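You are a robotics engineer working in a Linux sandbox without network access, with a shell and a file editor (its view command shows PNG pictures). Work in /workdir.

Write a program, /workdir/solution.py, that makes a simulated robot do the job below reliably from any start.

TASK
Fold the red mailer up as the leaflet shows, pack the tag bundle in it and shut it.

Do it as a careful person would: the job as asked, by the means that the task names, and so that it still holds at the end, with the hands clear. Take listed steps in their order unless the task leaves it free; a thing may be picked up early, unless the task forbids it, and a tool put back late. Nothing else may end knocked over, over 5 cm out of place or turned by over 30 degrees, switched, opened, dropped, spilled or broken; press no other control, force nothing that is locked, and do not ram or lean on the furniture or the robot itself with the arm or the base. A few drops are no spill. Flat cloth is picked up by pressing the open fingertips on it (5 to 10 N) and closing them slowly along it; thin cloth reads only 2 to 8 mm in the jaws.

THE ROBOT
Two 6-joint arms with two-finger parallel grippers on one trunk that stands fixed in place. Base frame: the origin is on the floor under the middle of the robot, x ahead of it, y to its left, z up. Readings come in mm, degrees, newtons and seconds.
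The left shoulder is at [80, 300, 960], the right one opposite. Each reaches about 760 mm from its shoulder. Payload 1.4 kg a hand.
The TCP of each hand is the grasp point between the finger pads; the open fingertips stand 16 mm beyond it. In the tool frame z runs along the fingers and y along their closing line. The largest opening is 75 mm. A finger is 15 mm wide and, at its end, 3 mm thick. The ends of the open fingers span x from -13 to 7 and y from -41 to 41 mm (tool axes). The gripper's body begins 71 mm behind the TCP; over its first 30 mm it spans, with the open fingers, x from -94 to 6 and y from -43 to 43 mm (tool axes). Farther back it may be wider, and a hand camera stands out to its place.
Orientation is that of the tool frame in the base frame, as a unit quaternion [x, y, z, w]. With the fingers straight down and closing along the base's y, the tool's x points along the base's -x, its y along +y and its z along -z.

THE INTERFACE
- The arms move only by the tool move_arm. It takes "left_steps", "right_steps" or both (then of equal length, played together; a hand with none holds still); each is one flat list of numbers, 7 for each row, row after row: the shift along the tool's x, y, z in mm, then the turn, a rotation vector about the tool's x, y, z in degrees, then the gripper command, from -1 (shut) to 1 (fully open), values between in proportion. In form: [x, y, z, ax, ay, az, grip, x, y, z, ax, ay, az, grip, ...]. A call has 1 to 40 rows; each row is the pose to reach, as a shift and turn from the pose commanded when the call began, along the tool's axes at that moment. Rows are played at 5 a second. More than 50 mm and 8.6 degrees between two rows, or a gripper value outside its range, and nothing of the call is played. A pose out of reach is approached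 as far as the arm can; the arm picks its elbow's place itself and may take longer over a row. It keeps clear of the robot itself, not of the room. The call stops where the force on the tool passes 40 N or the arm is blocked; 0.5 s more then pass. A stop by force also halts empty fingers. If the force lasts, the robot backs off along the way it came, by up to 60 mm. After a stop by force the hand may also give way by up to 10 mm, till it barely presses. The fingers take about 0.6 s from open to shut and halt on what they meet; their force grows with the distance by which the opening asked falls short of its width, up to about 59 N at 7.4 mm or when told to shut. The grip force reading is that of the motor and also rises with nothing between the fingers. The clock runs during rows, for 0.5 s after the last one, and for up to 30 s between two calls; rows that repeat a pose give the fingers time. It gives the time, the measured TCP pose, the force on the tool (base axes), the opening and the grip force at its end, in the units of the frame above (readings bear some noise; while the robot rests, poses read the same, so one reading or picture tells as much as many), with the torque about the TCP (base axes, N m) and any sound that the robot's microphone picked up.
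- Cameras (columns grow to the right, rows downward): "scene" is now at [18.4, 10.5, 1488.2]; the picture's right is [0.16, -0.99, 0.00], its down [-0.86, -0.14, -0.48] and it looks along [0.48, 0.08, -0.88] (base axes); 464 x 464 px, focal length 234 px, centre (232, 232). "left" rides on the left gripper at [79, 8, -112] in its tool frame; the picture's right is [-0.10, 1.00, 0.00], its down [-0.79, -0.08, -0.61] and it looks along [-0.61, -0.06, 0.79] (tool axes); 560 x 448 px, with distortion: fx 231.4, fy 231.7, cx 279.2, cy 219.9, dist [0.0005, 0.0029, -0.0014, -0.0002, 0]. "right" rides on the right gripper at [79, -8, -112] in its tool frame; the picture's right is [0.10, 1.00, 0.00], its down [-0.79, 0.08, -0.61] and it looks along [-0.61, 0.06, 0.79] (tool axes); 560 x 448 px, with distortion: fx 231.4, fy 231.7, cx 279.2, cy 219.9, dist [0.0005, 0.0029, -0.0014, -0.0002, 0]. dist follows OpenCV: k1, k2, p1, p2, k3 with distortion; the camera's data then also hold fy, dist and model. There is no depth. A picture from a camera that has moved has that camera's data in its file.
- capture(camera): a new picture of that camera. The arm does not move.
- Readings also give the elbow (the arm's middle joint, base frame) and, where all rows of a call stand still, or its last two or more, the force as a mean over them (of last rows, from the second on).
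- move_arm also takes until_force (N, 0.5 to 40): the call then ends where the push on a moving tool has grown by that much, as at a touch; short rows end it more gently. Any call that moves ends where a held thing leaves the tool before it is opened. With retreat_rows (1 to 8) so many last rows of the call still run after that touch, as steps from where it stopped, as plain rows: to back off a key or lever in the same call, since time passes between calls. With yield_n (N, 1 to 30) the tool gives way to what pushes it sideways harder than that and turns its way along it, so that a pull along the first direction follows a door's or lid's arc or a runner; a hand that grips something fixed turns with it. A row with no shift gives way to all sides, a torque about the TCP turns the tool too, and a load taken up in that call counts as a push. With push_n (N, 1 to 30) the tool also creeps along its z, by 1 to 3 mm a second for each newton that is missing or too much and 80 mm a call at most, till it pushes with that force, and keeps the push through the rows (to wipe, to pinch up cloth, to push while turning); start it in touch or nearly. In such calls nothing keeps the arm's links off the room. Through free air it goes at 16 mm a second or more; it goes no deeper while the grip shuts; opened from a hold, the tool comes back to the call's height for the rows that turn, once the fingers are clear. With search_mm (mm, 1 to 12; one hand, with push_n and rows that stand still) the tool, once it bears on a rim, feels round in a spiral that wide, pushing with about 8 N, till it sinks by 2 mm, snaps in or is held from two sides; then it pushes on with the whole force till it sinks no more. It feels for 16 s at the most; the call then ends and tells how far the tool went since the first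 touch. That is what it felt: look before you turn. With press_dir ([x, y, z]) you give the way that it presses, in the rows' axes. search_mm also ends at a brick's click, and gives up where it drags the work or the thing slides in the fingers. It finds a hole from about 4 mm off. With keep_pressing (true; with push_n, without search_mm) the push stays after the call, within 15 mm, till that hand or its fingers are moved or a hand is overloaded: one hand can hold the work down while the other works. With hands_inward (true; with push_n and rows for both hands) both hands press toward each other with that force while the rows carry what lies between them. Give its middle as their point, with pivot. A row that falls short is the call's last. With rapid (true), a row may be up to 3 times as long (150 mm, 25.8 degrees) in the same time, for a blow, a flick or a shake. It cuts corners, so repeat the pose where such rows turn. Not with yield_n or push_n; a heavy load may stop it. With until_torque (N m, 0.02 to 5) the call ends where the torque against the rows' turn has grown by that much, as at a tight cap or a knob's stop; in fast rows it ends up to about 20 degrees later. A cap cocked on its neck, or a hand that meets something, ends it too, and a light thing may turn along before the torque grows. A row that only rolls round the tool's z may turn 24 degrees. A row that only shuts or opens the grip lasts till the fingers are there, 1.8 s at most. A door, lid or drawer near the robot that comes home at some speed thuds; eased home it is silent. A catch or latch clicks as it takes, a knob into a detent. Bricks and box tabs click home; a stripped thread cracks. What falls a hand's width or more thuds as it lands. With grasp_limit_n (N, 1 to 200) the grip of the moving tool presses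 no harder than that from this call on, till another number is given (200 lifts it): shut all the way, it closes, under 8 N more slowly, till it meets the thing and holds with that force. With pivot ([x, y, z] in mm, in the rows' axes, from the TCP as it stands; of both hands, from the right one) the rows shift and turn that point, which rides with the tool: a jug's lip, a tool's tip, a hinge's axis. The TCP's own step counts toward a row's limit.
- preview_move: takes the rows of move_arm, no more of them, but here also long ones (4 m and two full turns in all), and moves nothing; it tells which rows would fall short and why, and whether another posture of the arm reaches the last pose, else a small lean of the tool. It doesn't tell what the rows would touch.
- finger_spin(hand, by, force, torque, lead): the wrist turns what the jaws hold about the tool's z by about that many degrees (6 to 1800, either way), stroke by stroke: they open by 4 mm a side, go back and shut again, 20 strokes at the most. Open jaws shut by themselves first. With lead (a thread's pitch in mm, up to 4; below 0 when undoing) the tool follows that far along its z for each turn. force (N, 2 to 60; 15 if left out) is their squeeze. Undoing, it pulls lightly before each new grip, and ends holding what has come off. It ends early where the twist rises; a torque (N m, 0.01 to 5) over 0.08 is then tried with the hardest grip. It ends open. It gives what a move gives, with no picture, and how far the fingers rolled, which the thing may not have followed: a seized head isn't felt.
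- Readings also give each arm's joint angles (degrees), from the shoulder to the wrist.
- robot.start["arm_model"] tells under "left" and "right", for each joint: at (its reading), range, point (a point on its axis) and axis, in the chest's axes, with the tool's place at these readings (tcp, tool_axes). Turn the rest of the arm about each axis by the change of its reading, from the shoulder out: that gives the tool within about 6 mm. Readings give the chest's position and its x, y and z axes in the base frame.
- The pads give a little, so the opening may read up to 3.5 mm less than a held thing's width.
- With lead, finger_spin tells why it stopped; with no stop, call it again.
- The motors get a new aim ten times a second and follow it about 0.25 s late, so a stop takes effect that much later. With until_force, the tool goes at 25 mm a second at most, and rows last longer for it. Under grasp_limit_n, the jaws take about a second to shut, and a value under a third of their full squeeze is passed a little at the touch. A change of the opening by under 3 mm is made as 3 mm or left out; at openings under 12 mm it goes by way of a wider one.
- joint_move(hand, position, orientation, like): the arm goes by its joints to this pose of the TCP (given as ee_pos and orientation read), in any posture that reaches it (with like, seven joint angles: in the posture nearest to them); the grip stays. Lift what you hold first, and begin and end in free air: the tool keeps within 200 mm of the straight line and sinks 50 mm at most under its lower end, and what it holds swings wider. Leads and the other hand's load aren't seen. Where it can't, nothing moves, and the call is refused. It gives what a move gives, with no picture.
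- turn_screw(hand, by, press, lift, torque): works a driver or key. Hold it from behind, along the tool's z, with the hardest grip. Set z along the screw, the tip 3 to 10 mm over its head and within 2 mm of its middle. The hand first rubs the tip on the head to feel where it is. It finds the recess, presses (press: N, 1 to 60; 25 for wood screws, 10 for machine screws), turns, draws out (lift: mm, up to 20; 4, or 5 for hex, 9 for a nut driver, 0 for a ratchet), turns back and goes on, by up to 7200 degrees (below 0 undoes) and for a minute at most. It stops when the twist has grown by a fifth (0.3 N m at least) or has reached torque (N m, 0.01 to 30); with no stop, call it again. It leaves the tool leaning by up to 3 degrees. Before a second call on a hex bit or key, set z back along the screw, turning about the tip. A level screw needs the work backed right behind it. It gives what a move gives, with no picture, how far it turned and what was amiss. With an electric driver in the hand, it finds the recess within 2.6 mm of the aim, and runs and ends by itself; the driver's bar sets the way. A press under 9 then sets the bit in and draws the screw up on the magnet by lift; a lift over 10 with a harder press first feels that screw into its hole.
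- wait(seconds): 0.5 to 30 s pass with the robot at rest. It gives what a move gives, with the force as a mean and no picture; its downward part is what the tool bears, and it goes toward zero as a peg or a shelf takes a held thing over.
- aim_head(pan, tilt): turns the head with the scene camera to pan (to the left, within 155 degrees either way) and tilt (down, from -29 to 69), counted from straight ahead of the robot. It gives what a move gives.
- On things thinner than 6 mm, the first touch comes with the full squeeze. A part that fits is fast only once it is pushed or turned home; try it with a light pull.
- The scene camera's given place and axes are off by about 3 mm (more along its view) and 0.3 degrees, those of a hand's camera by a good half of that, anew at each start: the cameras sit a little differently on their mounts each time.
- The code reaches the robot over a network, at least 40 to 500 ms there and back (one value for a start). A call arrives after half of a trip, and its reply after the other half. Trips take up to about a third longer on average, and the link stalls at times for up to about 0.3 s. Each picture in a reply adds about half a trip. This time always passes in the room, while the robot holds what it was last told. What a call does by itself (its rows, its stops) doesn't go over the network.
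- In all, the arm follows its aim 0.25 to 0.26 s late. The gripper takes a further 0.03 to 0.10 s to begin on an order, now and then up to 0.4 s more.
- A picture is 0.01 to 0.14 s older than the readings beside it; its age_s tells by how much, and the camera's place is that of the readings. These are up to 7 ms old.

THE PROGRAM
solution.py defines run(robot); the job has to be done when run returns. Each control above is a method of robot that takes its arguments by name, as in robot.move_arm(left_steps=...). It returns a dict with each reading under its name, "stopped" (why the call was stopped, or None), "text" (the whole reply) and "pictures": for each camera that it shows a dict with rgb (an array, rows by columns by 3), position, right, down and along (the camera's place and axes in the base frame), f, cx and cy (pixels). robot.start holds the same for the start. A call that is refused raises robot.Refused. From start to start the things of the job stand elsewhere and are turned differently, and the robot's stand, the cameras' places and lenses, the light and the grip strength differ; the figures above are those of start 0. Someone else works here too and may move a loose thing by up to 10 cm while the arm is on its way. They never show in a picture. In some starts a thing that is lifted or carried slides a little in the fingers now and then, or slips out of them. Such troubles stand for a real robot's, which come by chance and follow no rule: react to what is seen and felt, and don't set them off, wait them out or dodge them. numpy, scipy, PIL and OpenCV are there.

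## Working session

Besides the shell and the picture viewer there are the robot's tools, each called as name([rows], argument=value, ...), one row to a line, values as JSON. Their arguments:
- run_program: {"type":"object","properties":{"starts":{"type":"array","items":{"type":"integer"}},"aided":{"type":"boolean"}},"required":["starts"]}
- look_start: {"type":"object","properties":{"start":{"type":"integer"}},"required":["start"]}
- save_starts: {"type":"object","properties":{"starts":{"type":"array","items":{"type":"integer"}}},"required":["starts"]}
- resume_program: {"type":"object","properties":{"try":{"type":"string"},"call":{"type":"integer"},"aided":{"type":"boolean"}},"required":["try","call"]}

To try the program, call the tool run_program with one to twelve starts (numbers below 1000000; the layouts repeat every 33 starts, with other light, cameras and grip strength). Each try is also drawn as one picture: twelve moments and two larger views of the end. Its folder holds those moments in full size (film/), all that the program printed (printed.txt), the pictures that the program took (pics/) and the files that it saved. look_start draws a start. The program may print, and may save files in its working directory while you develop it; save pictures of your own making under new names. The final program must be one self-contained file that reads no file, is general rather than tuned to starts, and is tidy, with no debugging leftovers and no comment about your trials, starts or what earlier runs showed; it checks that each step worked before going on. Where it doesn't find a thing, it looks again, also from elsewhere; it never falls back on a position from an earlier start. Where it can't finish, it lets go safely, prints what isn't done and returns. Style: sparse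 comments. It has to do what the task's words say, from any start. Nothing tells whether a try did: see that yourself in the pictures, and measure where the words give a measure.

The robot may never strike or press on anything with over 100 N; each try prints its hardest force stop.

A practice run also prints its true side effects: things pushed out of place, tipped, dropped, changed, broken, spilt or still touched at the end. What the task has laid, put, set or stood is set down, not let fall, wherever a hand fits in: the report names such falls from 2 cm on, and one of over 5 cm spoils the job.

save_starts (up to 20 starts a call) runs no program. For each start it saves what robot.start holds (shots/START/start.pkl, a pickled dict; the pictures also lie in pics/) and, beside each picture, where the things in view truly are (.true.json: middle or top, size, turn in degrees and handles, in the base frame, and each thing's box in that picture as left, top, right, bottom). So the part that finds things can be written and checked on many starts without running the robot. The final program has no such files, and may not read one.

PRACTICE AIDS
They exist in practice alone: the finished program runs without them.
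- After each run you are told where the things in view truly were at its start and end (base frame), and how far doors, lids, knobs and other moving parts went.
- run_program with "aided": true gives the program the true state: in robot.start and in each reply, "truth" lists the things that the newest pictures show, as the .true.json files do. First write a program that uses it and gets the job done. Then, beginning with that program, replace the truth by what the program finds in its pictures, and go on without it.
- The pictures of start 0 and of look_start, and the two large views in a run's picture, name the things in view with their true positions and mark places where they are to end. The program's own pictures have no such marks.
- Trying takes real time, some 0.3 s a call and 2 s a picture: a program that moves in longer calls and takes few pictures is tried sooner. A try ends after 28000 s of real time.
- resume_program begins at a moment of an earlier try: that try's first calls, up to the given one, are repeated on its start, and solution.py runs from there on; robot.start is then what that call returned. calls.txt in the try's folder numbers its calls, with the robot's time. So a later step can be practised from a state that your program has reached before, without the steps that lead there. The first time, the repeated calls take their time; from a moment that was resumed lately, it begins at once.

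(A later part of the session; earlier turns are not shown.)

```bash
cd /workdir && cat dev/k_job.py
```

```text
# ---------------------------------------------------------------- the job

LENGTH = {'front': 157, 'back': 157, 'lid': 145, 'tuck': 137, 'outer': 93, 'top': 87, 'ear': 43, 'wing': 83}
LID_PARTS = ('lid', 'tuck', ('wing', -1), ('wing', 1))
WORKER = {-1: 'left', 1: 'right'}


def moment(kind, angle):
    """What it takes to fold a crease so far, in N mm."""
    return 0.028 * LENGTH[kind] * np.clip(0.41 * angle + 8, 0, max(angle, 0))


def pad(R, toward, width):
    """The end of the pad of the finger that lies toward a side."""
    return vec(1, np.sign(R[:, 1] @ toward) * width / 2, 16)


class Job(Hands):
    def pry(self, hand, edge, angles, force):
        """Lifts a flat flap by the friction of a pad on its cut edge."""
        def pushed(angle, along, down=0, out=0):
            aim, inward = edge(angle)
            return aim.shifted(-inward * out, push=inward * along - UP * down)
        self.travel(hand, pushed(0, 0, out=4).shifted(UP * 30))
        self.go(hand, pushed(0, 0, out=4).shifted(UP * 3), speed=80)
        touch = (0, 1, 4), (0, 5, 4), (0, 5, 4), (3, 5, 2), (6, 4), (6, 4), (force(0) + 1, 2.5), (force(0), 1)
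        self.play({hand: [pushed(0, *x) for x in touch] + [pushed(a, force(a)) for a in angles]})
        return pushed(angles[-1], 0), pushed(angles[-1] * 0.8, 0, out=22)

    def lid_grip(self, box, back, bend, depth=62, width=SHUT, push=0 * UP):
        box = box.but({'back': back, 'lid': bend})
        return Aim(box.at(0, LID, CARD / 2, 'lid'), frame(box.way(0, -1, 0, 'lid'), box.way(-1, 0)), width, push, vec(1, 0, 16 + depth))

    def back_wall(self):
        box, hand = self.box, 'left'

        def edge(chord):
            R, r = frame(box.way(0, -sin(4), -cos(4)), box.way(-1, 0)), TIP - WALL - min(chord, 45) ** 2 / 400
            return (Aim(box.at(0, WALL + r * cos(chord), r * sin(chord) + 0.2), R, 70, tip=pad(R, box.way(0, 1), 70)),
                    box.way(0, -cos(chord), -sin(chord)))

        def folded(back, bend, share=1.0):
            force = (moment('back', back) + moment('lid', -bend)) / (LID - WALL)
            return self.lid_grip(box, back, bend, push=share * force * box.way(0, -sin(back), cos(back)))

        self.hold('right', [edge(0)[0], edge(40)[0], folded(90, 0), folded(140, -45)], [box.but({'back': 140, 'lid': -45})],
                  [(0, -18), (15, -18)])
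        # a first lift leaves the edge just off the table, where the pad gets below it
        self.go(hand, *self.pry(hand, edge, np.arange(1, 20, 2), lambda a: 7), speed=60)
        self.peek('first')
        for _ in range(4):
            self.pry(hand, edge, np.r_[1:30:2, 31:65:3], lambda a: np.interp(a, (15, 40, 55), (4, 2, 1)))
            self.peek('64')
            self.go(hand, edge(0)[0].but(p=box.at(0, 84, 98), push=box.way(0, -1.5)), speed=70)
            if self.see().angles['back'] > 20:
                break
        else:
            raise Trouble("the lid doesn't lift")
        self.go(hand, self.lid_grip(box, 38, 48, width=30), *[self.lid_grip(box, 38, 48)] * 4, speed=60, grasp_limit_n=40)
        self.peek('pinched')
        self.go(hand, *[folded(*x) for x in ((55, 32), (72, 16), (90, 0))], speed=60)
        self.peek('straight')
        self.go(hand, *[folded(*x) for x in ((110, -20), (125, -35), (140, -45))], speed=70)
        self.peek('over')
        self.go(hand, folded(120, -30, 0.5), folded(100, -15, 0), folded(82, 0, 0), speed=70)
        self.box = box.but({'back': 82, 'lid': 0, 'tuck': 0})

    def front_work(self, box, s=-1):
        R = frame(box.way(-0.1 * s, 0.17, -1), box.way(s, 0))

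        def wall(angle, share=1.0):
            width = np.interp(angle, (0, 40, 90), (75, 70, 30))
            if angle < 80:
                p, push = box.at(s * 42, -WALL - 45.5 * cos(angle), 0.8 + 45.5 * sin(angle)) + R[:, 2] * 8, box.way(0, 4)
            else:
                p = box.but({'front': angle}).at(s * 42, -WALL - 38, 0, 'front')
                push = moment('front', angle) / 38 * box.way(0, sin(angle), cos(angle))
            return Aim(p, R, width, push * share, pad(R, box.way(0, -1), width))
        return wall

    def to_edge(self, goal):
        """Drags the blank by its lid till the front wall sticks out over the table's edge."""
        box = self.box
        self.go('left', self.lid_grip(box, 82, 0).shifted(UP * 4))
        self.let_go('right')
        self.park('right')
        path = [Mailer(box.place + (goal - box.place) * t, box.angles) for t in np.linspace(0, 1, 21)]
        self.play({'left': [self.lid_grip(b, 82, 0).shifted(UP * 4) for b in path]})
        self.peek('carried')
        self.box = box = path[-1]
        self.hold('right', [self.lid_grip(box, 82, 0)], [box], [(104, 0), (150, 0)], 12)
        self.peek('held')
        self.go('left', self.lid_grip(box, 82, 0, width=OPEN), self.lid_grip(box, 82, 0, width=OPEN).shifted(box.way(-150, 0)), speed=100)
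        self.box = box.but({'back': 72, 'lid': -12})
        self.let_go('right')
        self.park('left')
        self.park('right')

    def front_wall(self):
        box, hand = self.box, 'left'
        wall = self.front_work(box)
        self.hold('right', [wall(a) for a in range(0, 141, 20)], [box.but({'front': a}) for a in (90, 140)], [(40, 22), (25, 22)])
        start = wall(0, 0).shifted(box.way(0, -7))
        self.travel(hand, start.shifted(UP * 40))
        self.go(hand, start, speed=80)
        self.go(hand, wall(0), speed=30)
        self.play({hand: [wall(a) for a in range(0, 141, 5)] + [wall(a, 0) for a in range(135, 80, -10)]})
        self.box = box.but({'front': 80})

    def wall_grip(self, box, u, angle, width=SHUT):
        box = box.but({'front': angle})
        return Aim(box.at(u, -WALL - 22, CARD / 2, 'front'), frame(box.way(0, 1, 0, 'front'), box.way(np.sign(u), 0)), width)

    def to_bench(self, goal):
        """Drags the box by its front wall to where the hands have room."""
        box = self.box
        self.go('left', self.wall_grip(box, -42, 78, 30), *[self.wall_grip(box, -42, 78)] * 3, speed=60, grasp_limit_n=30)
        self.let_go('right')
        self.park('right')
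        steps = int(np.abs(goal - box.place).max() / 12) + 2
        self.play({'left': [self.wall_grip(Mailer(box.place + (goal - box.place) * t), -42, 78) for t in np.linspace(0, 1, steps)]})
        self.box = box = Mailer(goal, {**box.angles, 'front': 72})
        self.go('left', self.wall_grip(box, -42, 72), self.wall_grip(box, -42, 72, 30), self.wall_grip(box, -42, 72, 30), speed=60)
        self.let_go('left')

    def ear_work(self, s, wall):
        box, hand, name, t = self.box, WORKER[s], (wall + ' ear', s), 1 if wall == 'back' else -1

        def ear(angle, share=1.0):
            bent = box.but({name: angle, wall: np.interp(angle, (0, 110, 160), (box.angles[wall], 58, 45))})
            p, turn = bent.at(s * (EAR + 29), t * (WALL + 15), -4, name), np.interp(angle, (0, 90, 160), (-10, 0, 35))
            R = facing(hand, p, box.way(-s * cos(turn) * sin(38), t * sin(turn) * sin(38), -cos(38)), box.way(-s, 0))
            return Aim(p, R, SHUT, share * moment('ear', angle) / 29 * bent.way(0, 0, 1, name), vec(1, 0, 16))
        return ear

    def fold_ear(self, s, wall):
        hand, ear = WORKER[s], self.ear_work(s, wall)
        first = self.box.angles[wall + ' ear', s] - 25
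        self.travel(hand, ear(first, 0).shifted(-40 * ear(first).R[:, 2]))
        self.go(hand, ear(first, 0))
        self.play({hand: [ear(a) for a in np.linspace(first + 10, 160, 19)]})
        self.peek()
        self.play({hand: [ear(a, 0) for a in range(150, 50, -15)]})
        self.let_go(hand, 50)
        self.box = self.box.but({(wall + ' ear', s): 86, wall: 55})

    def side_work(self, s, forward=28):
        box = self.box

        def leaning(lean):
            return box.R @ spin([0, s * lean, 0]) @ spin([forward, 0, 0]) @ frame(-UP, (0, -1, 0))

        def edge(angle):
            R = leaning(4)
            return (Aim(box.at(s * (131 + 47 * cos(angle)), -22, 47 * sin(angle) + 0.2), R, 40, tip=pad(R, box.way(s, 0), 40) + (6, 0, 0)),
                    box.way(-s * cos(angle), 0, -sin(angle)))

        def roll(outer, over, lean=0, width=SHUT, share=1.0, gap=None, reach=23):
            """One finger on the inner wall, which is turned by over against the outer wall."""
            bent = box.but({('outer', s): outer, ('top', s): over / 2, ('inner', s): over / 2})
            p, R = bent.at(s * (INNER + reach), -6, 0, ('inner', s)), leaning(lean)
            arms = [box.local(p) - box.local(bent.at(s * u, 0, 0.8, on)) for u, on in ((SIDE, 'bottom'), (130, ('top', s)))]
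            force = np.linalg.solve([(-a[2], s * a[0]) for a in arms], [moment('outer', outer), moment('top', over / 2)])
            force *= share * min(1, 4.5 / max(np.linalg.norm(force), 1e-6))
            if gap is not None:
                width = SIDE + CARD / 2 + gap - s * box.local(p)[0]
            tip = pad(R, box.way(-s, 0), width + np.interp(outer + over, (170, 200), (5.6, 0))) + (5, 0, 0)
            return Aim(p, R, width, box.way(s * force[0], 0, force[1]), tip)
        return edge, roll

    def lift_side(self, s):
        hand = WORKER[s]
        for _ in range(5):
            self.go(hand, *self.pry(hand, self.side_work(s)[0], np.arange(4, 77, 6), lambda a: 4), speed=60)
            box = self.see()
            if box.at(s * END, 0, 0, ('inner', s))[2] > TABLE + 11:
                break
        else:
            raise Trouble("a side doesn't lift")

    def roll_side(self, s):
        hand, box, roll = WORKER[s], self.box, self.side_work(s)[1]
        under = roll(0, 25, 50, share=0)
        self.travel(hand, under.shifted(box.way(s * 45, 0, 25)))
        self.go(hand, under.shifted(box.way(s * 30, 0)), under, roll(10, 42, 50, share=0.5), roll(35, 50, 45), roll(50, 54, 35),
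                roll(65, 60, 22, 25), roll(80, 66, 10, 45), roll(90, 75, 0, 56, reach=30), speed=45)
        self.go(hand, *[roll(*x, reach=32) for x in ((88, 105, -5, 56), (88, 130, -12, 54), (90, 152, -20, 42))], speed=45)
        show(self, hand); self.peek('', hand)
        self.box = box.but({('outer', s): 90, ('top', s): 75, ('inner', s): 75, ('front ear', s): 90, ('back ear', s): 90})

    def steady(self, s, work, force=17):
        """Lays the slopes of both fingers on a side: on its ears, which stands the walls upright, or on its finished wall."""
        box, hand = self.box, WORKER[s]
        ears = (box.angles['front ear', s] + box.angles['back ear', s]) / 2
        first = min(box.angles['front'], box.angles['back'])

        def skis(R, angle, force=0):
            if box.angles['outer', s] > 80:
                return Aim(box.at(s * 78, -12, 48.6), R, 24, -UP * force, vec(-15, 0, 6))
            p = box.local(box.but({'front': angle, ('front ear', s): ears}).at(s * (EAR + 33), -WALL - 34.5, 0.8, ('front ear', s)))
            return Aim(box.at(p[0], 0, p[2]), R, min(OPEN, -2 * p[1] * (R[:, 1] @ box.way(0, 1)) * s - 6), -UP * force, vec(-21, 0, 0))

        def room(R):
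            return min(self.room(hand, [skis(R, first), skis(R, 90)], work[0]), self.room(WORKER[-s], work, skis(R, 90), alone=False))

        ways = [box.way(-s * cos(turn), sin(turn)) for turn in (0, -10, -20, 10, -30)]
        R = choose((frame(way * sin(tilt) - UP * cos(tilt), way) for tilt in (44, 50) for way in ways), room, 14)
        print('steady', R[:, 2] @ box.R * 10, room(R))
        self.travel(hand, skis(R, first).shifted(UP * 30))
        self.go(hand, skis(R, first).shifted(UP * 3), skis(R, first, 7), skis(R, first, 7), speed=50)
        self.play({hand: [skis(R, a, 11) for a in np.arange(first, 93, 6)] + [skis(R, 92, force)]})
        self.box = box.but({'front': 90, 'back': 90})

    def side_poses(self, s):
        edge, roll = self.side_work(s)
        return [edge(76)[0], roll(90, 75, 0, 56, reach=30), roll(90, 152, -20, 42, reach=32), roll(90, 180, -20, 12, reach=25)]

    def lock_side(self, s):
        hand = WORKER[s]
        R = self.arms[hand].aim.R
        self.heard = ''

        def pinch(u, z, width=None):
            gap = (SIDE + CARD / 2 - u) * cos(20) + (48.6 - z) * sin(20)
            return Aim(self.box.at(s * u, -6, z), R, gap if width is None else width, tip=pad(R, self.box.way(-s, 0), gap) + (5, 0, 0))
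        self.go(hand, pinch(62, 19), pinch(62, 19), speed=40)
        show(self, hand, 'near'); self.peek('', hand)
        self.go(hand, pinch(68, 20.5, SHUT), *[pinch(75.2, 22.5, SHUT)] * 4, grasp_limit_n=30)
        show(self, hand, 'firm'); self.peek('firm', hand, 'f')
        pinch = pinch(75.2, 22.5, SHUT)
        self.go(hand, pinch, pinch, pinch.shifted(-UP * 12), speed=15, grasp_limit_n=5)
        show(self, hand, 'slid'); self.peek('', hand)
        self.go(hand, *[pinch.shifted(-UP * 5, width=34)] * 3, grasp_limit_n=200)
        self.peek('pinched', hand, 'b')
        self.let_go(hand)
        self.box = self.box.but({(name, s): 90 for name in ('outer', 'top', 'inner')})
        return 'click' in self.heard

    def bundle_grips(self):
        """Pairs of grasp and drop-off that the right arm reaches."""
        bundle, box = self.bundle, self.box
        for tilt in (0, 10, 20, 30, 40):
            for turn in (0, 180):
                for flip in (1, -1):
                    R = frame(vec(-sin(tilt), 0, -cos(tilt)), vec(flip, 0, 0))
                    tip, p = lowest_tip(R) * (1, 0, 1), vec(-8 * sin(tilt), 0, 5)
                    yield (Aim(bundle.origin + bundle.R @ spin([0, 0, turn]) @ p, bundle.R @ spin([0, 0, turn]) @ R, OPEN, tip=tip),
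                           Aim(box.at(*p + (0, 2, CARD)), box.R @ R, SHUT, tip=tip))

    def pack(self):
        hand = 'right'
        grasp, put = choose(self.bundle_grips(), lambda g: self.room(hand, [x.shifted(UP * up) for x in g for up in (0, 65)]), 5)
        self.travel(hand, grasp.shifted(UP * 60))
        self.peek('over', hand, 'g')
        self.bundle = Bundle([*self.robot.bundle['centre'][:2], self.robot.bundle['yaw']])
        grasp, put = choose(self.bundle_grips(), lambda g: self.room(hand, [x.shifted(UP * up) for x in g for up in (0, 65)]), 5)
        self.go(hand, grasp.shifted(UP * 40), grasp, speed=80)
        grasp = grasp.but(width=SHUT)
        self.go(hand, *[grasp] * 6, grasp_limit_n=20)
        show(self, hand, 'grasped')
        self.go(hand, grasp.shifted(UP * 15), put.shifted(self.box.way(175, -8, 15)), put.shifted(self.box.way(150, -8, 60)), put.shifted(self.box.way(0, -4, 60)), speed=120)
        show(self, hand, 'carried')
        self.peek('over', hand, 'g')
        self.go(hand, put.shifted(UP * 6), put.but(push=-UP * 3), speed=50)
        self.go(hand, *[put.but(width=62)] * 3, put.shifted(UP * 70, width=62), speed=80)


    def wing_work(self, s):
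        box = self.box.but({'lid': 0})

        def tilted(turn):
            return box.R @ spin([0, 0, -s * turn]) @ frame((-s * sin(50), 0, -cos(50)), (s, 0, 0))

        def grip(angle, width=SHUT):
            p = box.but({('wing', s): angle}).at(s * (WING + 16), LID + 48, CARD / 2, ('wing', s))
            return Aim(p, tilted(angle), width, tip=vec(-5, 0, 16))

        def squeeze(angle, lid=0, behind=0):
            """The front finger on the wing, the other one behind the lid."""
            p, R = box.but({('wing', s): angle, 'lid': lid}).at(s * (WING + 23), LID + 52, 0, ('wing', s)), tilted(0)
            width = box.local(p, 'lid')[2] + behind
            tip = pad(R, box.way(0, -1), width + np.interp(angle, (70, 110), (5.6, 0))) - (6, 0, 0)
            return Aim(p, R, width, box.way(-s * np.interp(angle, (60, 100, 140), (0, 3.5, 0)), 0), tip)
        return grip, squeeze

    def fold_wing(self, s):
        hand, (grip, squeeze), way = WORKER[s], self.wing_work(s), self.box.way
        start = grip(0, 60).shifted(way(0, 8))
        self.travel(hand, start.shifted(way(s * 45, 0, 15)))
        self.go(hand, start, grip(0, 30), *[grip(0)] * 3, speed=80, grasp_limit_n=25)
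        self.peek('gripped', hand, 'w')
        self.play({hand: [grip(a) for a in np.linspace(5, 115, 23)]})
        show(self, hand, 'turned'); self.peek('', hand, 'w')
        self.play({hand: [grip(a) for a in np.linspace(108, 60, 8)] + [grip(60, 16)] * 2})
        self.go(hand, grip(60, 16).shifted(way(s * 22, -38, 10)), speed=80)
        self.peek('released', hand, 'w')
        start = squeeze(55, -10, 36)
        self.go(hand, start.shifted(way(s * 35, -10, 5)), start.shifted(way(s * 12, 0)), speed=120)
        self.go(hand, *[squeeze(*x) for x in ((70, -10, 36), (95, -11, 36), (115, -13, 36), (128, -8, 15), (142, 0, 0), (168, 0, 0), (168, 0, 0))], speed=45)
        self.peek('squeezed', hand)
        loose = squeeze(168).about(POINT).but(width=62).shifted(way(0, -17))
        self.go(hand, loose, loose.shifted(way(s * 50, 0, 20)), speed=60)
        self.box = self.box.but({('wing', s): 88, 'lid': -8})

    def tuck_grip(self, lid, tuck, width=SHUT):
        box = self.box.but({'lid': lid, 'tuck': tuck})
        return Aim(box.at(-25, TUCK + 12, CARD / 2, 'tuck'), frame(box.way(0, -1, 0, 'tuck'), box.way(-1, 0)), width)

    def fold_tuck(self):
        hand, grip, way = 'left', self.tuck_grip, self.box.way
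        start = grip(0, 8, 70).shifted(way(0, 14))
        self.travel(hand, start.shifted(UP * 50))
        self.go(hand, start, grip(4, 8, 30), *[grip(4, 8)] * 3, speed=80, grasp_limit_n=25)
        self.peek('gripped', hand, 't')
        self.play({hand: [grip(4 - 22 * t, 8 + 92 * t) for t in np.linspace(0.05, 1, 20)]})
        show(self, hand, 'turned'); self.peek('', hand, 't')
        self.play({hand: [grip(-18 + 14 * t, 100 - 48 * t) for t in np.linspace(0.15, 1, 7)] + [grip(-4, 52, 24)] * 2})
        self.go(hand, grip(-4, 52, 24).shifted(-grip(-4, 52).R[:, 2] * 40), speed=80)
        self.box = self.box.but({'lid': -8, 'tuck': 50})

    def tuck_squeeze(self, lid, tuck, tilt=8, behind=0, reach=31, force=0):
        """One finger on the tuck, the other behind or on the lid."""
        box = self.box.but({'lid': lid, 'tuck': tuck})
        p, R = box.at(-12, TUCK + reach, 0, 'tuck'), box.R @ spin([tilt, 0, 0]) @ frame((sin(16), 0, -cos(16)), (-1, 0, 0))
        width = box.local(p, 'lid')[2] / cos(lid - tilt) + behind
        tip = pad(R, box.way(0, -1), width + np.interp(tuck + lid - tilt, (70, 110), (5.6, 0))) + (6, 0, 0)
        return Aim(p, R, width, unit(box.at(-12, LID, 0, 'lid') - p) * force, tip)

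    def shut_lid(self):
        hand, box, squeeze = 'left', self.box, self.tuck_squeeze
        start = squeeze(-8, 50, 8, 25, 31)
        self.travel(hand, start.shifted(box.way(0, 8, 20)))
        self.go(hand, start.shifted(box.way(0, 4, 4)), *[squeeze(*x) for x in ((8, 54, 4, 25, 30, 0.5), (16, 64, -2, 20, 29, 1), (20, 80, -8, 15, 28, 2), (22, 95, -8, 6, 28, 3), (22, 106, -8, 0, 28, 3), (24, 112, -8, 0, 28))], speed=45, grasp_limit_n=40)
        show(self, hand, '112'); self.peek('', hand, 'c')
        self.let_go('right')
        self.play({hand: [squeeze(a, 112, a - 32, 0, 28) for a in np.linspace(28, 75, 14)]})
        show(self, hand, 'swung'); self.peek('', hand, 'c')

        def press(lid, tilt, width, force=0):
            R = squeeze(lid, 90, tilt).R
            return Aim(box.but({'lid': lid}).at(-12, TUCK - 26, 0, 'lid'), R, width, -UP * force, pad(R, box.way(0, 1), width) + (6, 0, 0))
        self.go(hand, press(75, 25, 42, 2), press(78, 5, 52, 3), speed=45)
        show(self, hand, 'open'); self.peek('', hand, 'c')
        self.go(hand, press(89, 0, 56, 5), press(93, 0, 56, 10), press(93, 0, 56, 10), speed=30)
        show(self, hand, 'pressed'); self.peek('', hand, 'c')
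        self.park('right')
        self.robot.wait(seconds=8)
        self.let_go(hand)
        self.peek('', hand, 'c')
```

```bash
cd /workdir && cat dev/dbg.py; cat dev/off.py; cat o; cat dev/x1.py; cat dev/t_flat.py; cat sheet.py; cat tab.py
```

```text
import builtins, pickle, time
np.set_printoptions(precision=1, suppress=True, linewidth=200)
_out = open('out.txt', 'w')
def print(*a):
    builtins.print(*a, file=_out, flush=True)
TN = {'front wall':'front','back wall':'back','lid':'lid','tuck flap':'tuck'}
for _s,_n in ((-1,'left'),(1,'right')):
    for _a,_b in (('outer wall','outer'),('wall top','top'),('inner wall','inner'),('front ear','front ear'),('back ear','back ear'),('lid wing','wing')): TN[f'{_n} {_a}']=(_b,_s)
PIV={'front':(0,-46),'back':(0,46),'lid':(0,93.1),'tuck':(0,182.7)}
for _s in(-1,1): PIV.update({('outer',_s):(_s*80.8,0),('top',_s):(_s*127.8,0),('inner',_s):(_s*132.55,0),('front ear',_s):(_s*78.4,-70),('back ear',_s):(_s*78.4,70),('wing',_s):(_s*72.4,137.1)})
def short(n): return n if isinstance(n,str) else 'LR'[n[1]>0]+''.join(w[0] for w in n[0].split())
ONLY=[]
def fmt(ang): return ' '.join(f'{short(k)}={ang[k]:.0f}' for k in CREASES if k in ang and abs(ang[k])>0.9 and (not ONLY or short(k) in ONLY))
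class Spy:
    """wraps the robot: counts calls, keeps the truth"""
    def __init__(self, robot):
        self.robot=robot; self.start=robot.start; self.Refused=robot.Refused; self.n=0; self.ang={}; self.m=None; self.t=0; self.bundle=None; self.pics=[]; self.tilt=0; self.z=741
        self.note(robot.start)
    def note(self,r):
        self.t=r.get('time',self.t); tr=r.get('truth') or []; self.truth=tr; self.seen={}; piv={}
        for t in tr:
            nm=t['name'].replace('red mailer ','')
            if nm in TN: self.seen[TN[nm]]=t['now']; piv[TN[nm]]=t['pivot']
            if nm=='tag bundle': self.bundle=t
        for t in tr:
            for sd,nm in ((-1,'left'),(1,'right')):
                if t['name']==f'red mailer {nm} inner wall' and ('top',sd) not in self.seen and abs(self.seen.get(('outer',sd),self.ang.get(('outer',sd),0)))<5:
                    self.seen['top',sd]=float(np.degrees(np.arcsin(np.clip((t['centre'][2]-741)/27.5,-1,1)))-t['now']*0.83)
        self.ang.update(self.seen)
        for t in tr:
            if t['name']=='red mailer':
                x0=np.array([*t['centre'][:2],t['yaw']]); self.tilt=t['tilt']; self.z=t['centre'][2]
                def f(x):
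                    m=Mailer(x,self.ang); return np.concatenate([(x-x0)]+[(m.at(*PIV[k],0.8,on=k)-p)[:2] for k,p in piv.items() if PANELS[k][0]=='bottom' or PANELS[k][0] in piv])
                self.m=Mailer(least_squares(f,x0,loss='soft_l1').x,self.ang)
        if self.m is not None: self.m=self.m.but(self.ang)
    def __getattr__(self,name):
        def call(**kw):
            r=getattr(self.robot,name)(**kw); self.n+=1
            if name!='preview_move': self.note(r)
            extra=[l for l in r['text'].split('\n') if not l.startswith(('left_','right_','time','chest','head','left joints','right joints','taken','every row'))]
            if extra and name!='capture': print('   !',self.n,extra)
            if name=='capture':
                self.last=r['pictures'][kw['camera']]
            return r
        return call
def show(M,h,tag='',m=None,tip=None):
    arm=M.arms[h]; m=m or M.robot.m; a=arm.actual(arm.aim.tip if tip is None else tip)
    print(f"{M.robot.n} {tag} {h[0]} at{m.local(a.p)} err{(a.p-arm.aim.p)@m.R} push{arm.pushing(a.tip)@m.R} F{-arm.force@m.R} w{arm.width}")
def snap(M,cam,name=None,tag='',all=False):
    v=M.look(cam); S=M.robot
    if name: pickle.dump((v.picture,dict(position=v.position,axes=v.axes,place=S.m.place,ang=dict(S.ang),seen=S.seen,cam=cam,arms={h:vars(M.arms[h].actual()) for h in HANDS})),open(f'{S.n:03d}{name}.pkl','wb'))
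    print('    ',tag,S.m.place,f'tilt {S.tilt} z {S.z}' if S.tilt else '',fmt(S.ang if all else S.seen))
    return v
def save_state(M,**more):
    pickle.dump(dict(arms={h:(a.cal,a.sent,vars(a.aim)) for h,a in M.arms.items()},ang=M.box.angles,place=M.box.place,bundle=M.bundle.place,**more),open(f'state{M.robot.n}.pk','wb')); print('STATE',M.robot.n)
HP = np.array([[0,0,16],[7,45,-71],[7,-45,-71],[-94,45,-71],[-94,-45,-71],[105,25,-100],[105,-25,-100],[105,25,-140],[105,-25,-140],[-44,0,-200]], float)

def hop(M,h,aim,high=800):
    arm=M.arms[h]; q0,q1=arm.joints(arm.aim)[0],arm.joints(aim)[0]; lift=np.zeros(6)
    low=lambda q:(lambda p,R:(p+HP@R.T)[:,2].min())(*fk(h,q)[:2]); high=min(high,low(q0)-3,low(q1)-3)
    while min(low(a+(b-a)*t) for a,b in((q0,(q0+q1)/2+lift),((q0+q1)/2+lift,q1)) for t in np.linspace(0,1,9))<high and lift[1]>-30: lift[1]-=3
    if lift[1]<0:
        mid=arm.aim_at((q0+q1)/2+lift,aim.width); return M.play({h:M.swing(h,mid)+M.swing(h,aim,mid)})
    return M.play({h:M.swing(h,aim)})
def dev_calibrate(M,m,n=6):
    rng=np.random.default_rng(1)
    U=np.array([(178,0),(-178,0),(178,40),(-178,40),(178,-40),(-178,-40),(100,-88),(-100,-88),(0,-92),(119,70),(-119,70),(108,150),(-108,150),(50,223),(-50,223)],float)
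    P=np.array([m.at(*u) for u in U])
    M.play({h:M.swing(h,M.arms[h].aim_at(PARK,0)) for h in HANDS})
    for h in HANDS:
        arm=M.arms[h]; v=View(M.robot.start['pictures'][h]); p0=np.array(M.robot.start[h+'_ee_pos']); R0=Rotation.from_quat(M.robot.start[h+'_orientation']).as_matrix()
        cp=R0.T@(v.position-p0); C=R0.T@v.axes; Q=[]
        for it in range(60000):
            q=rng.uniform([-20,0,50,-30,35,-110],[80,90,160,85,145,110]); p,R,_,_=fk(h,q); H=p+HP@R.T
            if H[:,2].min()<795 or H[:,2].min()>880 or H[:,0].max()>560 or H[:,0].min()<150 or R[2,2]>-0.45: continue
            c=(P-p-R@cp)@R@C; uv=231*c[:,:2]/c[:,2:]+[279,220]
            vis=(c[:,2]>0)&(uv[:,0]>10)&(uv[:,0]<550)&(uv[:,1]>10)&(uv[:,1]<400)&~((abs(uv[:,0]-290)<130)&(uv[:,1]>260))&(c[:,2]<330)
            if vis.sum()>=11: Q.append(q)
            if len(Q)>=30: break
        Q=np.array(Q); pick=[Q[np.abs(Q[:,5]).argmin()]]
        while len(pick)<n: pick.append(Q[np.min([np.linalg.norm((Q-p)*[2,1,1,1,1,0.6],axis=1) for p in pick],0).argmax()])
        sights=[]
        for q in sorted(pick,key=lambda q:q[5]):
            hop(M,h,arm.aim_at(q,0)); v=M.look(h); c=camera_from_blank(v,m)
            if c is None: print('no fit'); continue
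            sights.append((v.mount,*c)); arm.cal=calibrate(h,sights); arm.aim=arm.aim_at(arm.sent,0)
            print('  sight',h,c[0]-v.position,rotvec(c[1]@v.axes.T))
        print(h,[round(float(x),2) for x in arm.cal]); hop(M,h,arm.aim_at(PARK,0))
def restore(M):
    import base64
    st=pickle.loads(base64.b64decode(STATE)); S=M.robot
    for h,(cal,sent,aim) in st['arms'].items():
        a=M.arms[h]; a.cal=cal; a.sent=sent; a.aim=Aim(**aim)
    S.ang=st['ang']; S.m=Mailer(st['place'],S.ang); return st
def cs(a): return np.cos(np.radians(a))
def sn(a): return np.sin(np.radians(a))
def gaps(M,L,R):
    ql,ml=M.arms['left'].joints(L); qr,mr=M.arms['right'].joints(R)
    return np.array([ml,mr,arms_gap(arm_balls('left',ql),arm_balls('right',qr)),min(hand_gap(L,hand_points(R)).min(),hand_gap(R,hand_points(L)).min()),*[min(body_gap(hand_points(a)),body_gap(arm_balls(h,q)[:7],BALLS[:7,4])) for h,a,q in (('left',L,ql),('right',R,qr))]])
class DevMixin:
    def see(self,tag='',cam='scene',name=None,all=True):
        S=self.robot
        if self.box is not None: S.ang.update(self.box.angles)
        snap(self,cam,name,tag,False); self.box=S.m; return self.box
    def peek(self,tag='',cam='scene',name=None):
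        snap(self,cam,name,tag,False)
class Dev(DevMixin,Job if 'Job' in globals() else Hands): pass
def run(robot):
    S=Spy(robot); M=Dev(S)
    try:
        if 'STATE' in globals():
            st=restore(M); M.box=S.m; vars(M).update(st.get('more',{})); M.bundle=Bundle(st.get('bundle',(531,-178,91)))
        main(M,S)
    except Exception:
        import traceback; print(traceback.format_exc()); print(getattr(M,'gaps',None))
def keep(M): save_state(M,more={k:v for k,v in vars(M).items() if k in('front_edge','right_edge')})
import sys,pickle; sys.path.insert(0,'/workdir')
from lib import *
np.set_printoptions(precision=1, suppress=True, linewidth=200)
class Fake:
    def __init__(s): s.start=pickle.load(open('/workdir/shots/11/start.pkl','rb')); s.Refused=Exception
def make(place,ang,edge=268):
    M=Job(Fake()); M.box=Mailer(place,ang); M.front_edge=edge
    for h in HANDS: M.arms[h].aim=M.arms[h].aim_at(PARK,0)
    return M
UPW={'front':89,'back':89,'lid':-16,**{(e,s):88 for e in('front ear','back ear') for s in(-1,1)}}
BOXED={**UPW,**{(e,s):90 for e in('outer','top','inner') for s in(-1,1)}}
#!/bin/bash
cd /workdir; d=$(ls -dt runs/* | head -1); echo $d; cat $d/out.txt
def main(M,S):
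    ONLY[:]='lid tuck Lw Rw back front'.split()
    M.see()
    M.shut_lid(); M.see(); keep(M); M.park('left'); M.robot.wait(seconds=25); M.see()
import sys,pickle,time,json; sys.path.insert(0,'/workdir')
from lib import *
np.set_printoptions(precision=1, suppress=True, linewidth=200)
L=pickle.load(open('/workdir/dev/layouts.pk','rb'))
class Fake:
    def __init__(s,i): s.start=pickle.load(open(f'/workdir/shots/{i}/start.pkl','rb')); s.Refused=Exception
for i in range(33):
    R=Fake(i); M=Motion(R); v=View(R.start['pictures']['scene'])
    for h,a in M.arms.items():
        l,p=arm_pieces(h,a.q,a.actual()); v.hidden|=cv2.dilate(v.paint(l+p),np.ones((5,5),np.uint8))
    t=time.time(); m=search_mailer(v,Mailer((450,100,0))); t1=time.time(); f=Fit([v],m,doubts(angle=0.1)); t2=time.time(); b=search_bundle(v); t3=time.time()
    d=f.mailer.place-L[i]['m']; d[2]=wrap(d[2]); e=b and b.place-L[i]['b']
    if b: e[2]=wrap(e[2])
    print(i,d,f.matched,round(f.share,2),int(f.cover()),'|',e,b and round(b.match,2),np.array([t1-t,t2-t1,t3-t2]))
import sys,glob,pickle,cv2,numpy as np,os
# usage: sheet.py run names... [-c cols] [-s scale] [-r x0,y0,x1,y1]
a=sys.argv[1:]; opt={'-c':3,'-s':1.0,'-r':None,'-o':'v/a.png'}
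for k in list(opt):
    if k in a:
        i=a.index(k); opt[k]=a[i+1]; del a[i:i+2]
run=sorted(glob.glob(f'runs/{a[0]}*'))[-1] if a[0]!='last' else sorted(glob.glob('runs/*'))[-1]
ims=[]
for n in a[1:]:
    fs=sorted(glob.glob(f'{run}/{n}.pkl'),key=os.path.getmtime) or sorted(glob.glob(f'{run}/{n}.png')) or sorted(glob.glob(f'{run}/pics/{n}.png'))
    fs.sort()
    for f in fs:
        im=pickle.load(open(f,'rb'))[0]['rgb'][:,:,::-1].copy() if f.endswith('pkl') else cv2.imread(f)
        if im.shape[:2]==(448,560):
            im=cv2.rotate(im,cv2.ROTATE_180)
            if opt['-r']:
                x0,y0,x1,y1=map(int,opt['-r'].split(',')); im=im[y0:y1,x0:x1]
        elif im.shape[:2]==(464,464): im=cv2.resize(im[110:334,92:372],(560,448),interpolation=cv2.INTER_CUBIC)
        if ims: im=cv2.resize(im,ims[0].shape[1::-1],interpolation=cv2.INTER_CUBIC)
        else: im=cv2.resize(im,None,fx=float(opt['-s']),fy=float(opt['-s']),interpolation=cv2.INTER_CUBIC)
        im=cv2.convertScaleAbs(im,alpha=1.45)
        cv2.putText(im,os.path.basename(f)[:-4],(4,16),0,0.55,(0,255,255),2)
        ims.append(im)
c=min(int(opt['-c']),len(ims))
while len(ims)%c: ims.append(ims[0]*0)
cv2.imwrite(opt['-o'],np.vstack([np.hstack(ims[i:i+c]) for i in range(0,len(ims),c)]))
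import json,glob,pickle,numpy as np
for i in range(33):
    th={}
    for c in ['scene','left','right']:
        for t in json.load(open(f'shots/{i}/pics/000_{c}.true.json'))['things']: th[t['name']]=t
    d=pickle.load(open(f'shots/{i}/start.pkl','rb'))
    m=th.get('red mailer'); b=th.get('tag bundle')
    fw=th.get('red mailer front wall'); bw=th.get('red mailer back wall')
    ang=None
    if bw and m:
        v=np.array(bw['pivot'])-m['centre']; ang=round(np.degrees(np.arctan2(v[1],v[0])))
    elif fw and m:
        v=-np.array(fw['pivot'])+m['centre']; ang=round(np.degrees(np.arctan2(v[1],v[0])))
    print(i,m and (m['centre'],m['size'],m['yaw']),'lid dir',ang,b and (b['centre'],b['size'],b['yaw']),d['head pan, tilt'],np.round(d['pictures']['scene']['position']),round(d['pictures']['scene']['f']),d['chest position'][2])
names=set()
for f in glob.glob('shots/*/pics/*.true.json'):
    for t in json.load(open(f))['things']: names.add(t['name'])
print(sorted(names))
```

```bash
cd /workdir && ls dev dev/old runs | head -150 | tr '\n' ' '; ls runs/070_start11 runs/043_start11 | head -60 | tr '\n' ' '; cat dev/ops.py
```

```text
dev: a_kin.py b_model.py c_view.py d_arm.py dbg.py e_room.py edges.pk edges.py f_hands.py fitb.py fitc.py g_eyes.py h_move.py k_job.py layouts.pk layouts.py mom.py mosaic.py off.py old ops.py ortho.py t_flat.py tables.pk vis0.py x1.py  dev/old: avg.py ba.pkl ba.py ba2.pkl ba2.py ba3.py ba4.py ba5.py ba6.py c_view_old.py d_arm_old.py dbg_old.py e1.py e2.py e3.py e4.py e5.py e6.py e7.py fing.py k_job_070.py kin.py lid_backstop.py mot.py stiff.py table.py  runs: 003_start2 004_start0 005_start0 006_start11 007_start11 008_start11 009_start11 010_start11 010_start24 010_start3 011_start11 012_start11 013_start11 014_start11 015_start11 016_start11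 017_start11 018_start11 019_start11 020_start11 021_start11 022_start11 023_start32 024_start11 025_start11 026_start11 027_start11 028_start11 029_start11 030_start11 031_start11 032_start11 033_start11 034_start11 035_start11 036_start11 037_start11 038_start11 039_start11 040_start11 041_start11 042_start11 043_start11 044_start11 045_start11 046_start11 047_start11 048_start11 049_start11 050_start11 051_start11 052_start11 053_start11 054_start11 055_start11 056_start11 057_start11 058_start11 059_start11 060_start11 061_start11 062_start11 063_start11 064_start11 065_start11 066_start11 067_start11 068_start11 069_start11 070_start11 runs/043_start11: calls.txt film film.png out.txt pics printed.txt solution.py state42.pk  runs/070_start11: 004c.pkl 007c.pkl 009c.pkl 011c.pkl 015c.pkl calls.txt film film.png out.txt pics printed.txt solution.py state16.pk def moment(name,angle):
    L={'front':157,'back':157,'lid':145,'tuck':137,'outer':93,'top':87,'inner':87,'front ear':43,'back ear':43,'wing':83}[name if isinstance(name,str) else name[0]]
    return 0.028*L*min(angle,0.41*angle+8)
def ears(M,h,s,names):
    for name,t in names:
        m=M.box; n=(name,s); R=frame(m.way(-s*sin(35),0,-cos(35)),m.way(-s,0))
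        def ear(e,push=True):
            b=m.but({n:e}); w=b.way(0,0,1,n); return Aim(b.at(s*(EAR+28),t*(WALL+20),-4,n),R,0,push*moment(n,max(e,0))/28*w,vec(1,0,16))
        e0=m.angles[n]-25; A=ear(e0,False); M.travel(h,A.shifted(-R[:,2]*40)); M.go(h,A); M.play({h:[ear(e) for e in np.arange(e0+10,126,9)]})
        M.play({h:[ear(e,False) for e in range(115,30,-15)]}); M.let_go(h,50); M.see(name)
def side_lift(M,h,s):
    m=M.box; R=frame(m.way(-s*sin(4),0,-cos(4)),m.way(0,-1)); k=np.sign(R[:,1]@m.way(s,0))
    def edge(a,N=0,out=0,down=0):
        r=47+out; return Aim(m.at(s*(131+r*cos(a)),-22,r*sin(a)+0.2),R,40,m.way(-s*N*cos(a),0,-N*sin(a)-down),vec(1,k*20,16))
    for it in range(3):
        A=edge(0,out=4); M.travel(h,A.shifted(UP*30)); M.go(h,A.shifted(UP*3),speed=80)
        M.go(h,edge(0,0,4,6),edge(0,0,4,6),edge(0,0,4,1),edge(0,2,0,1),edge(0,3.5,0,1),speed=20); show(M,h,'edge')
        M.play({h:[edge(a,3.3) for a in np.arange(4,77,6)]}); show(M,h,'up'); M.peek()
        M.go(h,edge(76),edge(66,out=20),edge(40,out=35)); m=M.see('rest')
        if m.at(s*END,0,0,('inner',s))[2]>TABLE+8: break
def roll_aim(m,s,th,ph,lam,w=0,gap=None,f=1,r=23,fw=12):
    b=m.but({('outer',s):th,('top',s):ph/2,('inner',s):ph/2}); p=b.at(s*(INNER+r),-6,0,('inner',s))
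    R=frame(m.way(-s*sin(lam),sin(fw),-cos(lam)),m.way(0,-1)); k=np.sign(R[:,1]@m.way(s,0)); q=m.local(p)
    if gap is not None: w=(SIDE+0.8+gap-s*q[0])/cos(lam)
    hs=[m.local(b.at(s*SIDE,0,0.8)),m.local(b.at(s*(TOP+INNER)/2,0,0.8,('top',s)))]
    J=np.array([[-(q-x)[2],s*(q-x)[0]] for x in hs]); F=np.linalg.solve(J,[moment('outer',th)*(gap is None),moment('top',ph/2)]) if gap is None else 0*UP[:2]
    F*=f*min(1,4.5/max(np.linalg.norm(F),1e-6))
    return Aim(p,R,w,m.way(s*F[0],0,F[1]),vec(5,-k*(w/2+np.interp(th+ph,(170,200),(2.8,0))),16))
```

```bash
cd /workdir && for r in 036 037 040 041 042 043 057 058 062 066; do echo "== $r"; sed -n '/^def main/,$p' runs/${r}_start11/solution.py | cut -c1-260; done
```

```text
== 036
def main(M,S):
    M.front_edge=270; M.see('start')
    M.back_wall(); M.peek('back'); M.to_edge(vec(350,100,-90)); M.see('edge'); M.front_wall(); M.peek('front'); M.to_bench(vec(410,100,-90)); M.see('bench'); keep(M)
    for s in (-1,1):
        box=M.box; work=[M.ear_work(s,w)(a) for w in ('front','back') for a in (-25,60,110,160)]
        M.hold(WORKER[-s],work,[box],[(-s*10,0),(-s*25,0)])
        for w in ('front','back'):
            M.fold_ear(s,w); M.see(w)
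        M.let_go(WORKER[-s]); M.park(WORKER[-s]); M.park(WORKER[s])
    M.see(); keep(M)
== 037
def main(M,S):
    M.front_edge=270; box=M.see('start'); hand='left'
    def edge(chord):
        R, r = frame(box.way(0, -sin(4), -cos(4)), box.way(-1, 0)), TIP - WALL - chord ** 2 / 400
        return (Aim(box.at(0, WALL + r * cos(chord), r * sin(chord) + 0.2), R, 70, tip=pad(R, box.way(0, 1), 70)), box.way(0, -cos(chord), -sin(chord)))
    M.hold('right', [edge(0)[0], edge(40)[0]], [box.but({'back': 140, 'lid': -45})],[(0, -18), (15, -18)]); keep(M)
    def pushed(angle, along, down=0, out=0):
        aim, inward = edge(angle)
        return aim.shifted(-inward * out, push=inward * along - UP * down)
    def tell(tag):
        show(M,hand,tag); M.look('scene'); b=S.m; print('       tip',box.local(b.at(0,TIP,0,'tuck')),{k:S.ang[k] for k in('back','lid','tuck')},b.place)
    for seq in (((0, 1, 4), (0, 6, 4), (0, 6, 4), (3, 6, 2), (6, 5), (8.5, 5), (8.5, 5), (6, 3),(4, 1)),((0,2,6),(0,2,6),(2,2),(3.5,1.5))):
        M.travel(hand, pushed(0, 0, out=4).shifted(UP * 30)); M.go(hand, pushed(0, 0, out=4).shifted(UP * 3), speed=80)
        for x in seq: M.play({hand:[pushed(0,*x)]}); tell(x)
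        for a in (1,2,4,7,11,16,22,30,40): M.play({hand:[pushed(a,3.5)]}); tell(a)
        M.go(hand, pushed(40, 0), pushed(40, 0, out=25)); tell('rest')
== 040
def main(M,S):
    M.front_edge=270; M.see('start')
    M.back_wall(); M.peek('back'); M.to_edge(vec(340,100,-90)); M.see('edge'); keep(M); M.front_wall(); M.peek('front'); M.to_bench(vec(410,100,-90)); M.see('bench'); keep(M)
    for s in (-1,1):
        box=M.box; work=[M.ear_work(s,w)(a) for w in ('front','back') for a in (-25,60,110,160)]
        M.hold(WORKER[-s],work,[box],[(-s*10,0),(-s*25,0)])
        for w in ('front','back'):
            M.fold_ear(s,w); M.see(w)
        M.let_go(WORKER[-s]); M.park(WORKER[-s]); M.park(WORKER[s])
    M.see(); keep(M)
== 041
def main(M,S):
    M.front_edge=270; M.see('start')
    M.back_wall(); M.peek('back'); M.to_edge(vec(340,100,-90)); M.see('edge'); keep(M); M.front_wall(); M.peek('front'); M.to_bench(vec(410,100,-90)); M.see('bench'); keep(M)
    for s in (-1,1):
        box=M.box; work=[M.ear_work(s,w)(a) for w in ('front','back') for a in (-25,60,110,160)]
        M.hold(WORKER[-s],work,[box],[(-s*10,0),(-s*25,0)])
        for w in ('front','back'):
            M.fold_ear(s,w); M.see(w)
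        M.let_go(WORKER[-s]); M.park(WORKER[-s]); M.park(WORKER[s])
    M.see(); keep(M)
== 042
def main(M,S):
    M.front_edge=270; M.see('start')
    M.back_wall(); M.peek('back'); M.to_edge(vec(340,100,-90)); M.see('edge'); keep(M); M.front_wall(); M.peek('front'); M.to_bench(vec(410,100,-90)); M.see('bench'); keep(M)
    for s in (-1,1):
        box=M.box; work=[M.ear_work(s,w)(a) for w in ('front','back') for a in (-25,60,110,160)]
        M.hold(WORKER[-s],work,[box],[(-s*10,0),(-s*25,0)])
        for w in ('front','back'):
            M.fold_ear(s,w); M.see(w)
        M.let_go(WORKER[-s]); M.park(WORKER[-s]); M.park(WORKER[s])
    M.see(); keep(M)
== 043
def main(M,S):
    for s in (-1,1):
        box=M.box; work=[M.ear_work(s,w)(a) for w in ('front','back') for a in (-25,60,110,160)]
        M.hold(WORKER[-s],work,[box],[(-s*10,0),(-s*25,0)])
        for w in ('front','back'):
            M.fold_ear(s,w); M.see(w)
        M.let_go(WORKER[-s]); M.park(WORKER[-s]); M.park(WORKER[s])
    M.see(); keep(M)
    M.hold_for(1); M.raise_side(1); M.peek('raised','right','r'); M.peek(); keep(M)
    M.let_go('left'); M.press_ears(-1); M.peek('pressed','left','p'); M.peek(); keep(M); M.lock_side(1); M.let_go('left'); M.park('left'); M.park('right'); M.see(); keep(M)
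== 057
def main(M,S):
    M.see()
    for s in (1,-1):
        ONLY[:]=[('R' if s>0 else 'L')+x for x in 'o t i fe be'.split()]+['front','back']
        M.steady(-s); M.see('steady'); keep(M); M.lift_side(s); M.roll_side(s); print(M.lock_side(s)); M.let_go(WORKER[-s]); M.park(WORKER[-s]); M.park(WORKER[s]); M.see(); keep(M)
== 058
def main(M,S):
    ONLY[:]='lid tuck Lw Rw front back'.split()
    M.box=M.box.but({'lid':-16}); M.see(); M.bundle=Bundle([558,-178,108]); M.pack(); M.park('right'); M.see(); M.bundle=Bundle([*S.bundle['centre'][:2],S.bundle['yaw']]); print(S.bundle); keep(M)
    for s in (1,-1):
        M.pin(-s); M.fold_wing(s); M.let_go(WORKER[-s]); M.park(WORKER[-s]); M.park(WORKER[s]); M.see(); keep(M)
== 062
def main(M,S):
    ONLY[:]='lid tuck Lw Rw back'.split()
    M.box=M.box.but({'lid':-16}); M.see()
    for s in (1,-1):
        grip,sq=M.wing_work(s); M.steady(-s,[grip(0),grip(60),grip(115),sq(165)]); M.see('',WORKER[s]); M.fold_wing(s); M.let_go(WORKER[-s]); M.park(WORKER[-s]); M.park(WORKER[s]); M.see(); keep(M)
== 066
def main(M,S):
    ONLY[:]='lid tuck Lw Rw back front'.split()
    M.see()
    g=M.tuck_grip; q=M.tuck_squeeze; M.steady(1,[g(4,8),g(-7,50),g(-18,100),q(15,64,0,25),q(0,165)]); M.see('','left'); M.fold_tuck(); M.see(); keep(M)
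    M.crease_tuck(); M.see(); keep(M)
```

```bash
cd /workdir && for r in 042 043 057; do echo "== $r"; cut -c1-170 runs/${r}_start11/out.txt; done
```

```text
== 042
     start [375.7 116.9  -5.3]  
     first [376.3 117.4  -5.3]  
     64 [376.3 117.4  -5.3]  back=36 lid=34 tuck=5
      [376.3 117.5  -5.3]  back=33 lid=59 tuck=1
     pinched [376.3 117.3  -5.3]  back=32 lid=55 tuck=1
     straight [376.4 117.4  -5.3]  back=83 lid=8 tuck=1
     over [376.3 117.6  -5.2]  Lbe=-10 back=144 lid=-48 Rbe=-10 tuck=1
     back [376.4 117.5  -5.2]  back=96 lid=-16 tuck=1
     carried [340.7  99.1 -89.6]  back=86 lid=-5 tuck=1
     held [341.   98.9 -89.8]  back=86 lid=-5 Ro=-2 tuck=1
     edge [341.   99.1 -90. ]  back=70 lid=-10 tuck=1
STATE 37
     front [347.1 100.1 -92.8]  Lfe=-1 front=73 back=68 Rfe=-1 lid=-10 tuck=1
     bench [410.1 102.9 -90.1]  Lfe=-1 front=73 back=68 Rfe=-1 lid=-10 tuck=1
STATE 52
   ! 54 ['right hand out of reach, approached as far as the arm can: row 1 (row 1: the arm would meet the other arm; short by 11.0 mm and 0.0 degrees)']
   ! 55 ['right hand out of reach, approached as far as the arm can: row 1 (row 1: the arm would meet the other arm; short by 8.0 mm and 0.0 degrees)']
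      [441.   75.8 -94.2]  Lfe=-1 front=68 back=66 Rfe=-1 lid=-10 tuck=1
     front [441.8  76.5 -94.7]  Lfe=-1 front=68 back=66 Rfe=-1 lid=-10 tuck=1
      [412.1  33.5 -83.5]  Lfe=-1 front=68 back=66 Rfe=-1 lid=-10 tuck=1
     back [411.5  31.5 -83.3]  Lfe=-1 front=68 back=66 Rfe=-1 lid=-10 tuck=1
      [411.5  31.5 -83.3]  Lfe=-1 front=56 back=66 Rfe=-1 lid=-10 tuck=1
     front [411.6  31.6 -83.3]  Lfe=-1 front=56 back=66 Rfe=-1 lid=-10 tuck=1
      [411.6  31.5 -83.3]  Lfe=-1 front=56 back=52 Rfe=-1 lid=-12 Rbe=172 tuck=1
     back [411.6  31.5 -83.3]  Lfe=-1 front=56 back=52 Rfe=-1 lid=-12 Rbe=88 tuck=1
      [412.  31. -83.]  Lfe=-1 front=56 back=52 Rfe=-1 lid=-12 Rbe=88 tuck=1
STATE 93
== 043
      [410.1 102.9 -90. ]  back=68 front=54 lid=-10 tuck=1
     front [410.  102.9 -90. ]  back=68 front=55 Lfe=85 lid=-10 tuck=1
      [410.1 102.9 -90. ]  Lbe=164 front=55 back=53 Lfe=85 lid=-10 tuck=1
     back [410.1 102.9 -90. ]  front=55 back=53 Lbe=84 Lfe=85 lid=-10 tuck=1
      [410.1 103.2 -90. ]  front=56 back=53 Lfe=85 lid=-10 tuck=1
     front [410.2 103.2 -90. ]  front=56 back=53 Lfe=85 lid=-10 tuck=1
      [410.  104.2 -90. ]  Rbe=162 front=56 back=48 Lfe=85 lid=-12 tuck=1
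     back [410.  104.2 -90. ]  front=56 back=50 Rbe=83 Lfe=85 lid=-12 tuck=1
      [411.  103.4 -90. ]  Lfe=85 Lbe=84
STATE 42
      [411.1 103.6 -89.9]  front=56 back=50 Ri=3 Lfe=85 Rbe=83 lid=-12 tuck=1
      [411.1 103.6 -89.9]  front=56 back=50 Ri=3 Lfe=85 Rbe=83 lid=-12 tuck=1
      [411.1 103.8 -90. ]  front=56 back=50 Ri=3 Lfe=85 Rbe=83 lid=-12 tuck=1
      [411.1 103.8 -90. ]  front=56 back=50 Ri=3 Lfe=85 Rbe=83 lid=-12 tuck=1
      [411.2 104.  -89.9]  front=56 back=50 Ri=3 Lfe=85 Rbe=83 lid=-12 tuck=1
Traceback (most recent call last):
  File "solution.py", line 1056, in run
    main(M,S)
    ~~~~^^^^^
  File "solution.py", line 1069, in main
    M.hold_for(1); M.raise_side(1); M.peek('raised','right','r'); M.peek(); keep(M)
                   ~~~~~~~~~~~~^^^
  File "solution.py", line 910, in raise_side
    raise Trouble("a side doesn't lift")
<run_path>.Trouble: a side doesn't lift

[ 40.3 136.7 108.6  96.7 121.2 227.   30.   26.9 150.8]
== 057
      [411.  103.4 -90. ]  Lfe=85 Lbe=84
steady [ 7.7  0.  -6.4] 20.517162672253107
     steady [411.  103.9 -89.9] tilt 1 z 742.0 front=88 back=86 Rt=6
STATE 5
      [411.  104.1 -90. ]  front=91 back=89 Rt=15 Ri=2
13  r at[55.2 -8.  17.2] err[-5.1 -2.1 -3.9] push[ 1.9  0.2 -1.6] F[ 4.6 -2.4 -0.2] w41.8
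      [411.1 103.8 -90. ]  front=91 back=89 Ro=90 Rt=103 Ri=45 Rfe=90
15 near r at[60.1 -8.9 19. ] err[-1.6 -2.8  0. ] push[ 1.5  1.4 -1.5] F[ 1.1 -0.7 -1. ] w28.8
      [411.1 103.8 -90. ]  front=91 back=89 Ro=90 Rt=103 Ri=51 Rfe=90
17 firm r at[73.8 -8.3 23.6] err[-1.  -1.6  1.1] push[ 1.6  0.6 -2.8] F[ 5.9 -4.3 -1.7] w12.6
     firm [411.5 103.6 -89.8]  front=91 back=89 Ro=90 Rt=73 Ri=107 Rfe=90
   ! 19 ['heard: click']
19 slid r at[76.5 -6.7 20.8] err[ 1.8  0.4 10.3] push[  2.1   2.6 -12.2] F[  4.2   0.9 -13. ] w14.8
      [411.8 103.5 -89.7]  front=91 back=89 Ro=90 Rt=88 Ri=92 Rfe=90
     pinched [411.8 103.5 -89.7]  front=91 back=89 Ro=89 Rt=88 Ri=92 Rfe=89
True
      [412.  103.2 -89.6]  
STATE 27
steady [-6.5 -2.4 -7.2] 18.8034861254052
     steady [413.2 103.3 -88.7]  front=90 back=88 Lo=1 Lfe=85 Lbe=84
STATE 31
      [413.  103.3 -88.6]  front=90 back=88 Lt=19 Li=4 Lfe=85 Lbe=84
39  l at[-55.2  -7.4  19.7] err[ 5.3 -1.4 -1.4] push[-1.3  0.6 -4.1] F[-2.  -1.8 -1.9] w43.6
      [413.  103.3 -88.6]  front=90 back=88 Lo=89 Lt=100 Li=45 Lfe=89 Lbe=89
41 near l at[-60.1  -5.3  20.2] err[1.8 0.6 1.2] push[-0.9  1.2 -3.4] F[ 0.   0.6 -0.6] w28.8
      [413.  103.5 -88.6]  front=90 back=88 Lo=90 Lt=103 Li=50 Lfe=90 Lbe=90
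43 firm l at[-76.   -4.7  24.4] err[-0.8  1.2  1.9] push[-0.1  0.7 -2.8] F[-1.3  1.5 -6.1] w12.2
     firm [413.  103.3 -88.6]  front=90 back=88 Lo=90 Lt=70 Li=110 Lfe=90 Lbe=90
   ! 45 ['heard: click']
45 slid l at[-77.2  -2.9  19.1] err[-2.1  3.   8.6] push[ -2.    6.2 -18.2] F[ -3.1   5.5 -16.7] w15.1
      [413.  103.4 -88.6]  front=90 back=88 Lo=90 Lt=88 Li=92 Lfe=90 Lbe=90
     pinched [412.9 103.4 -88.6]  front=90 back=89 Lo=89 Lt=87 Li=92 Lfe=89 Lbe=89
True
      [413.9 103.4 -87.9]  Lo=89 Lt=87 Li=92 Lfe=89 Lbe=89
STATE 53
```

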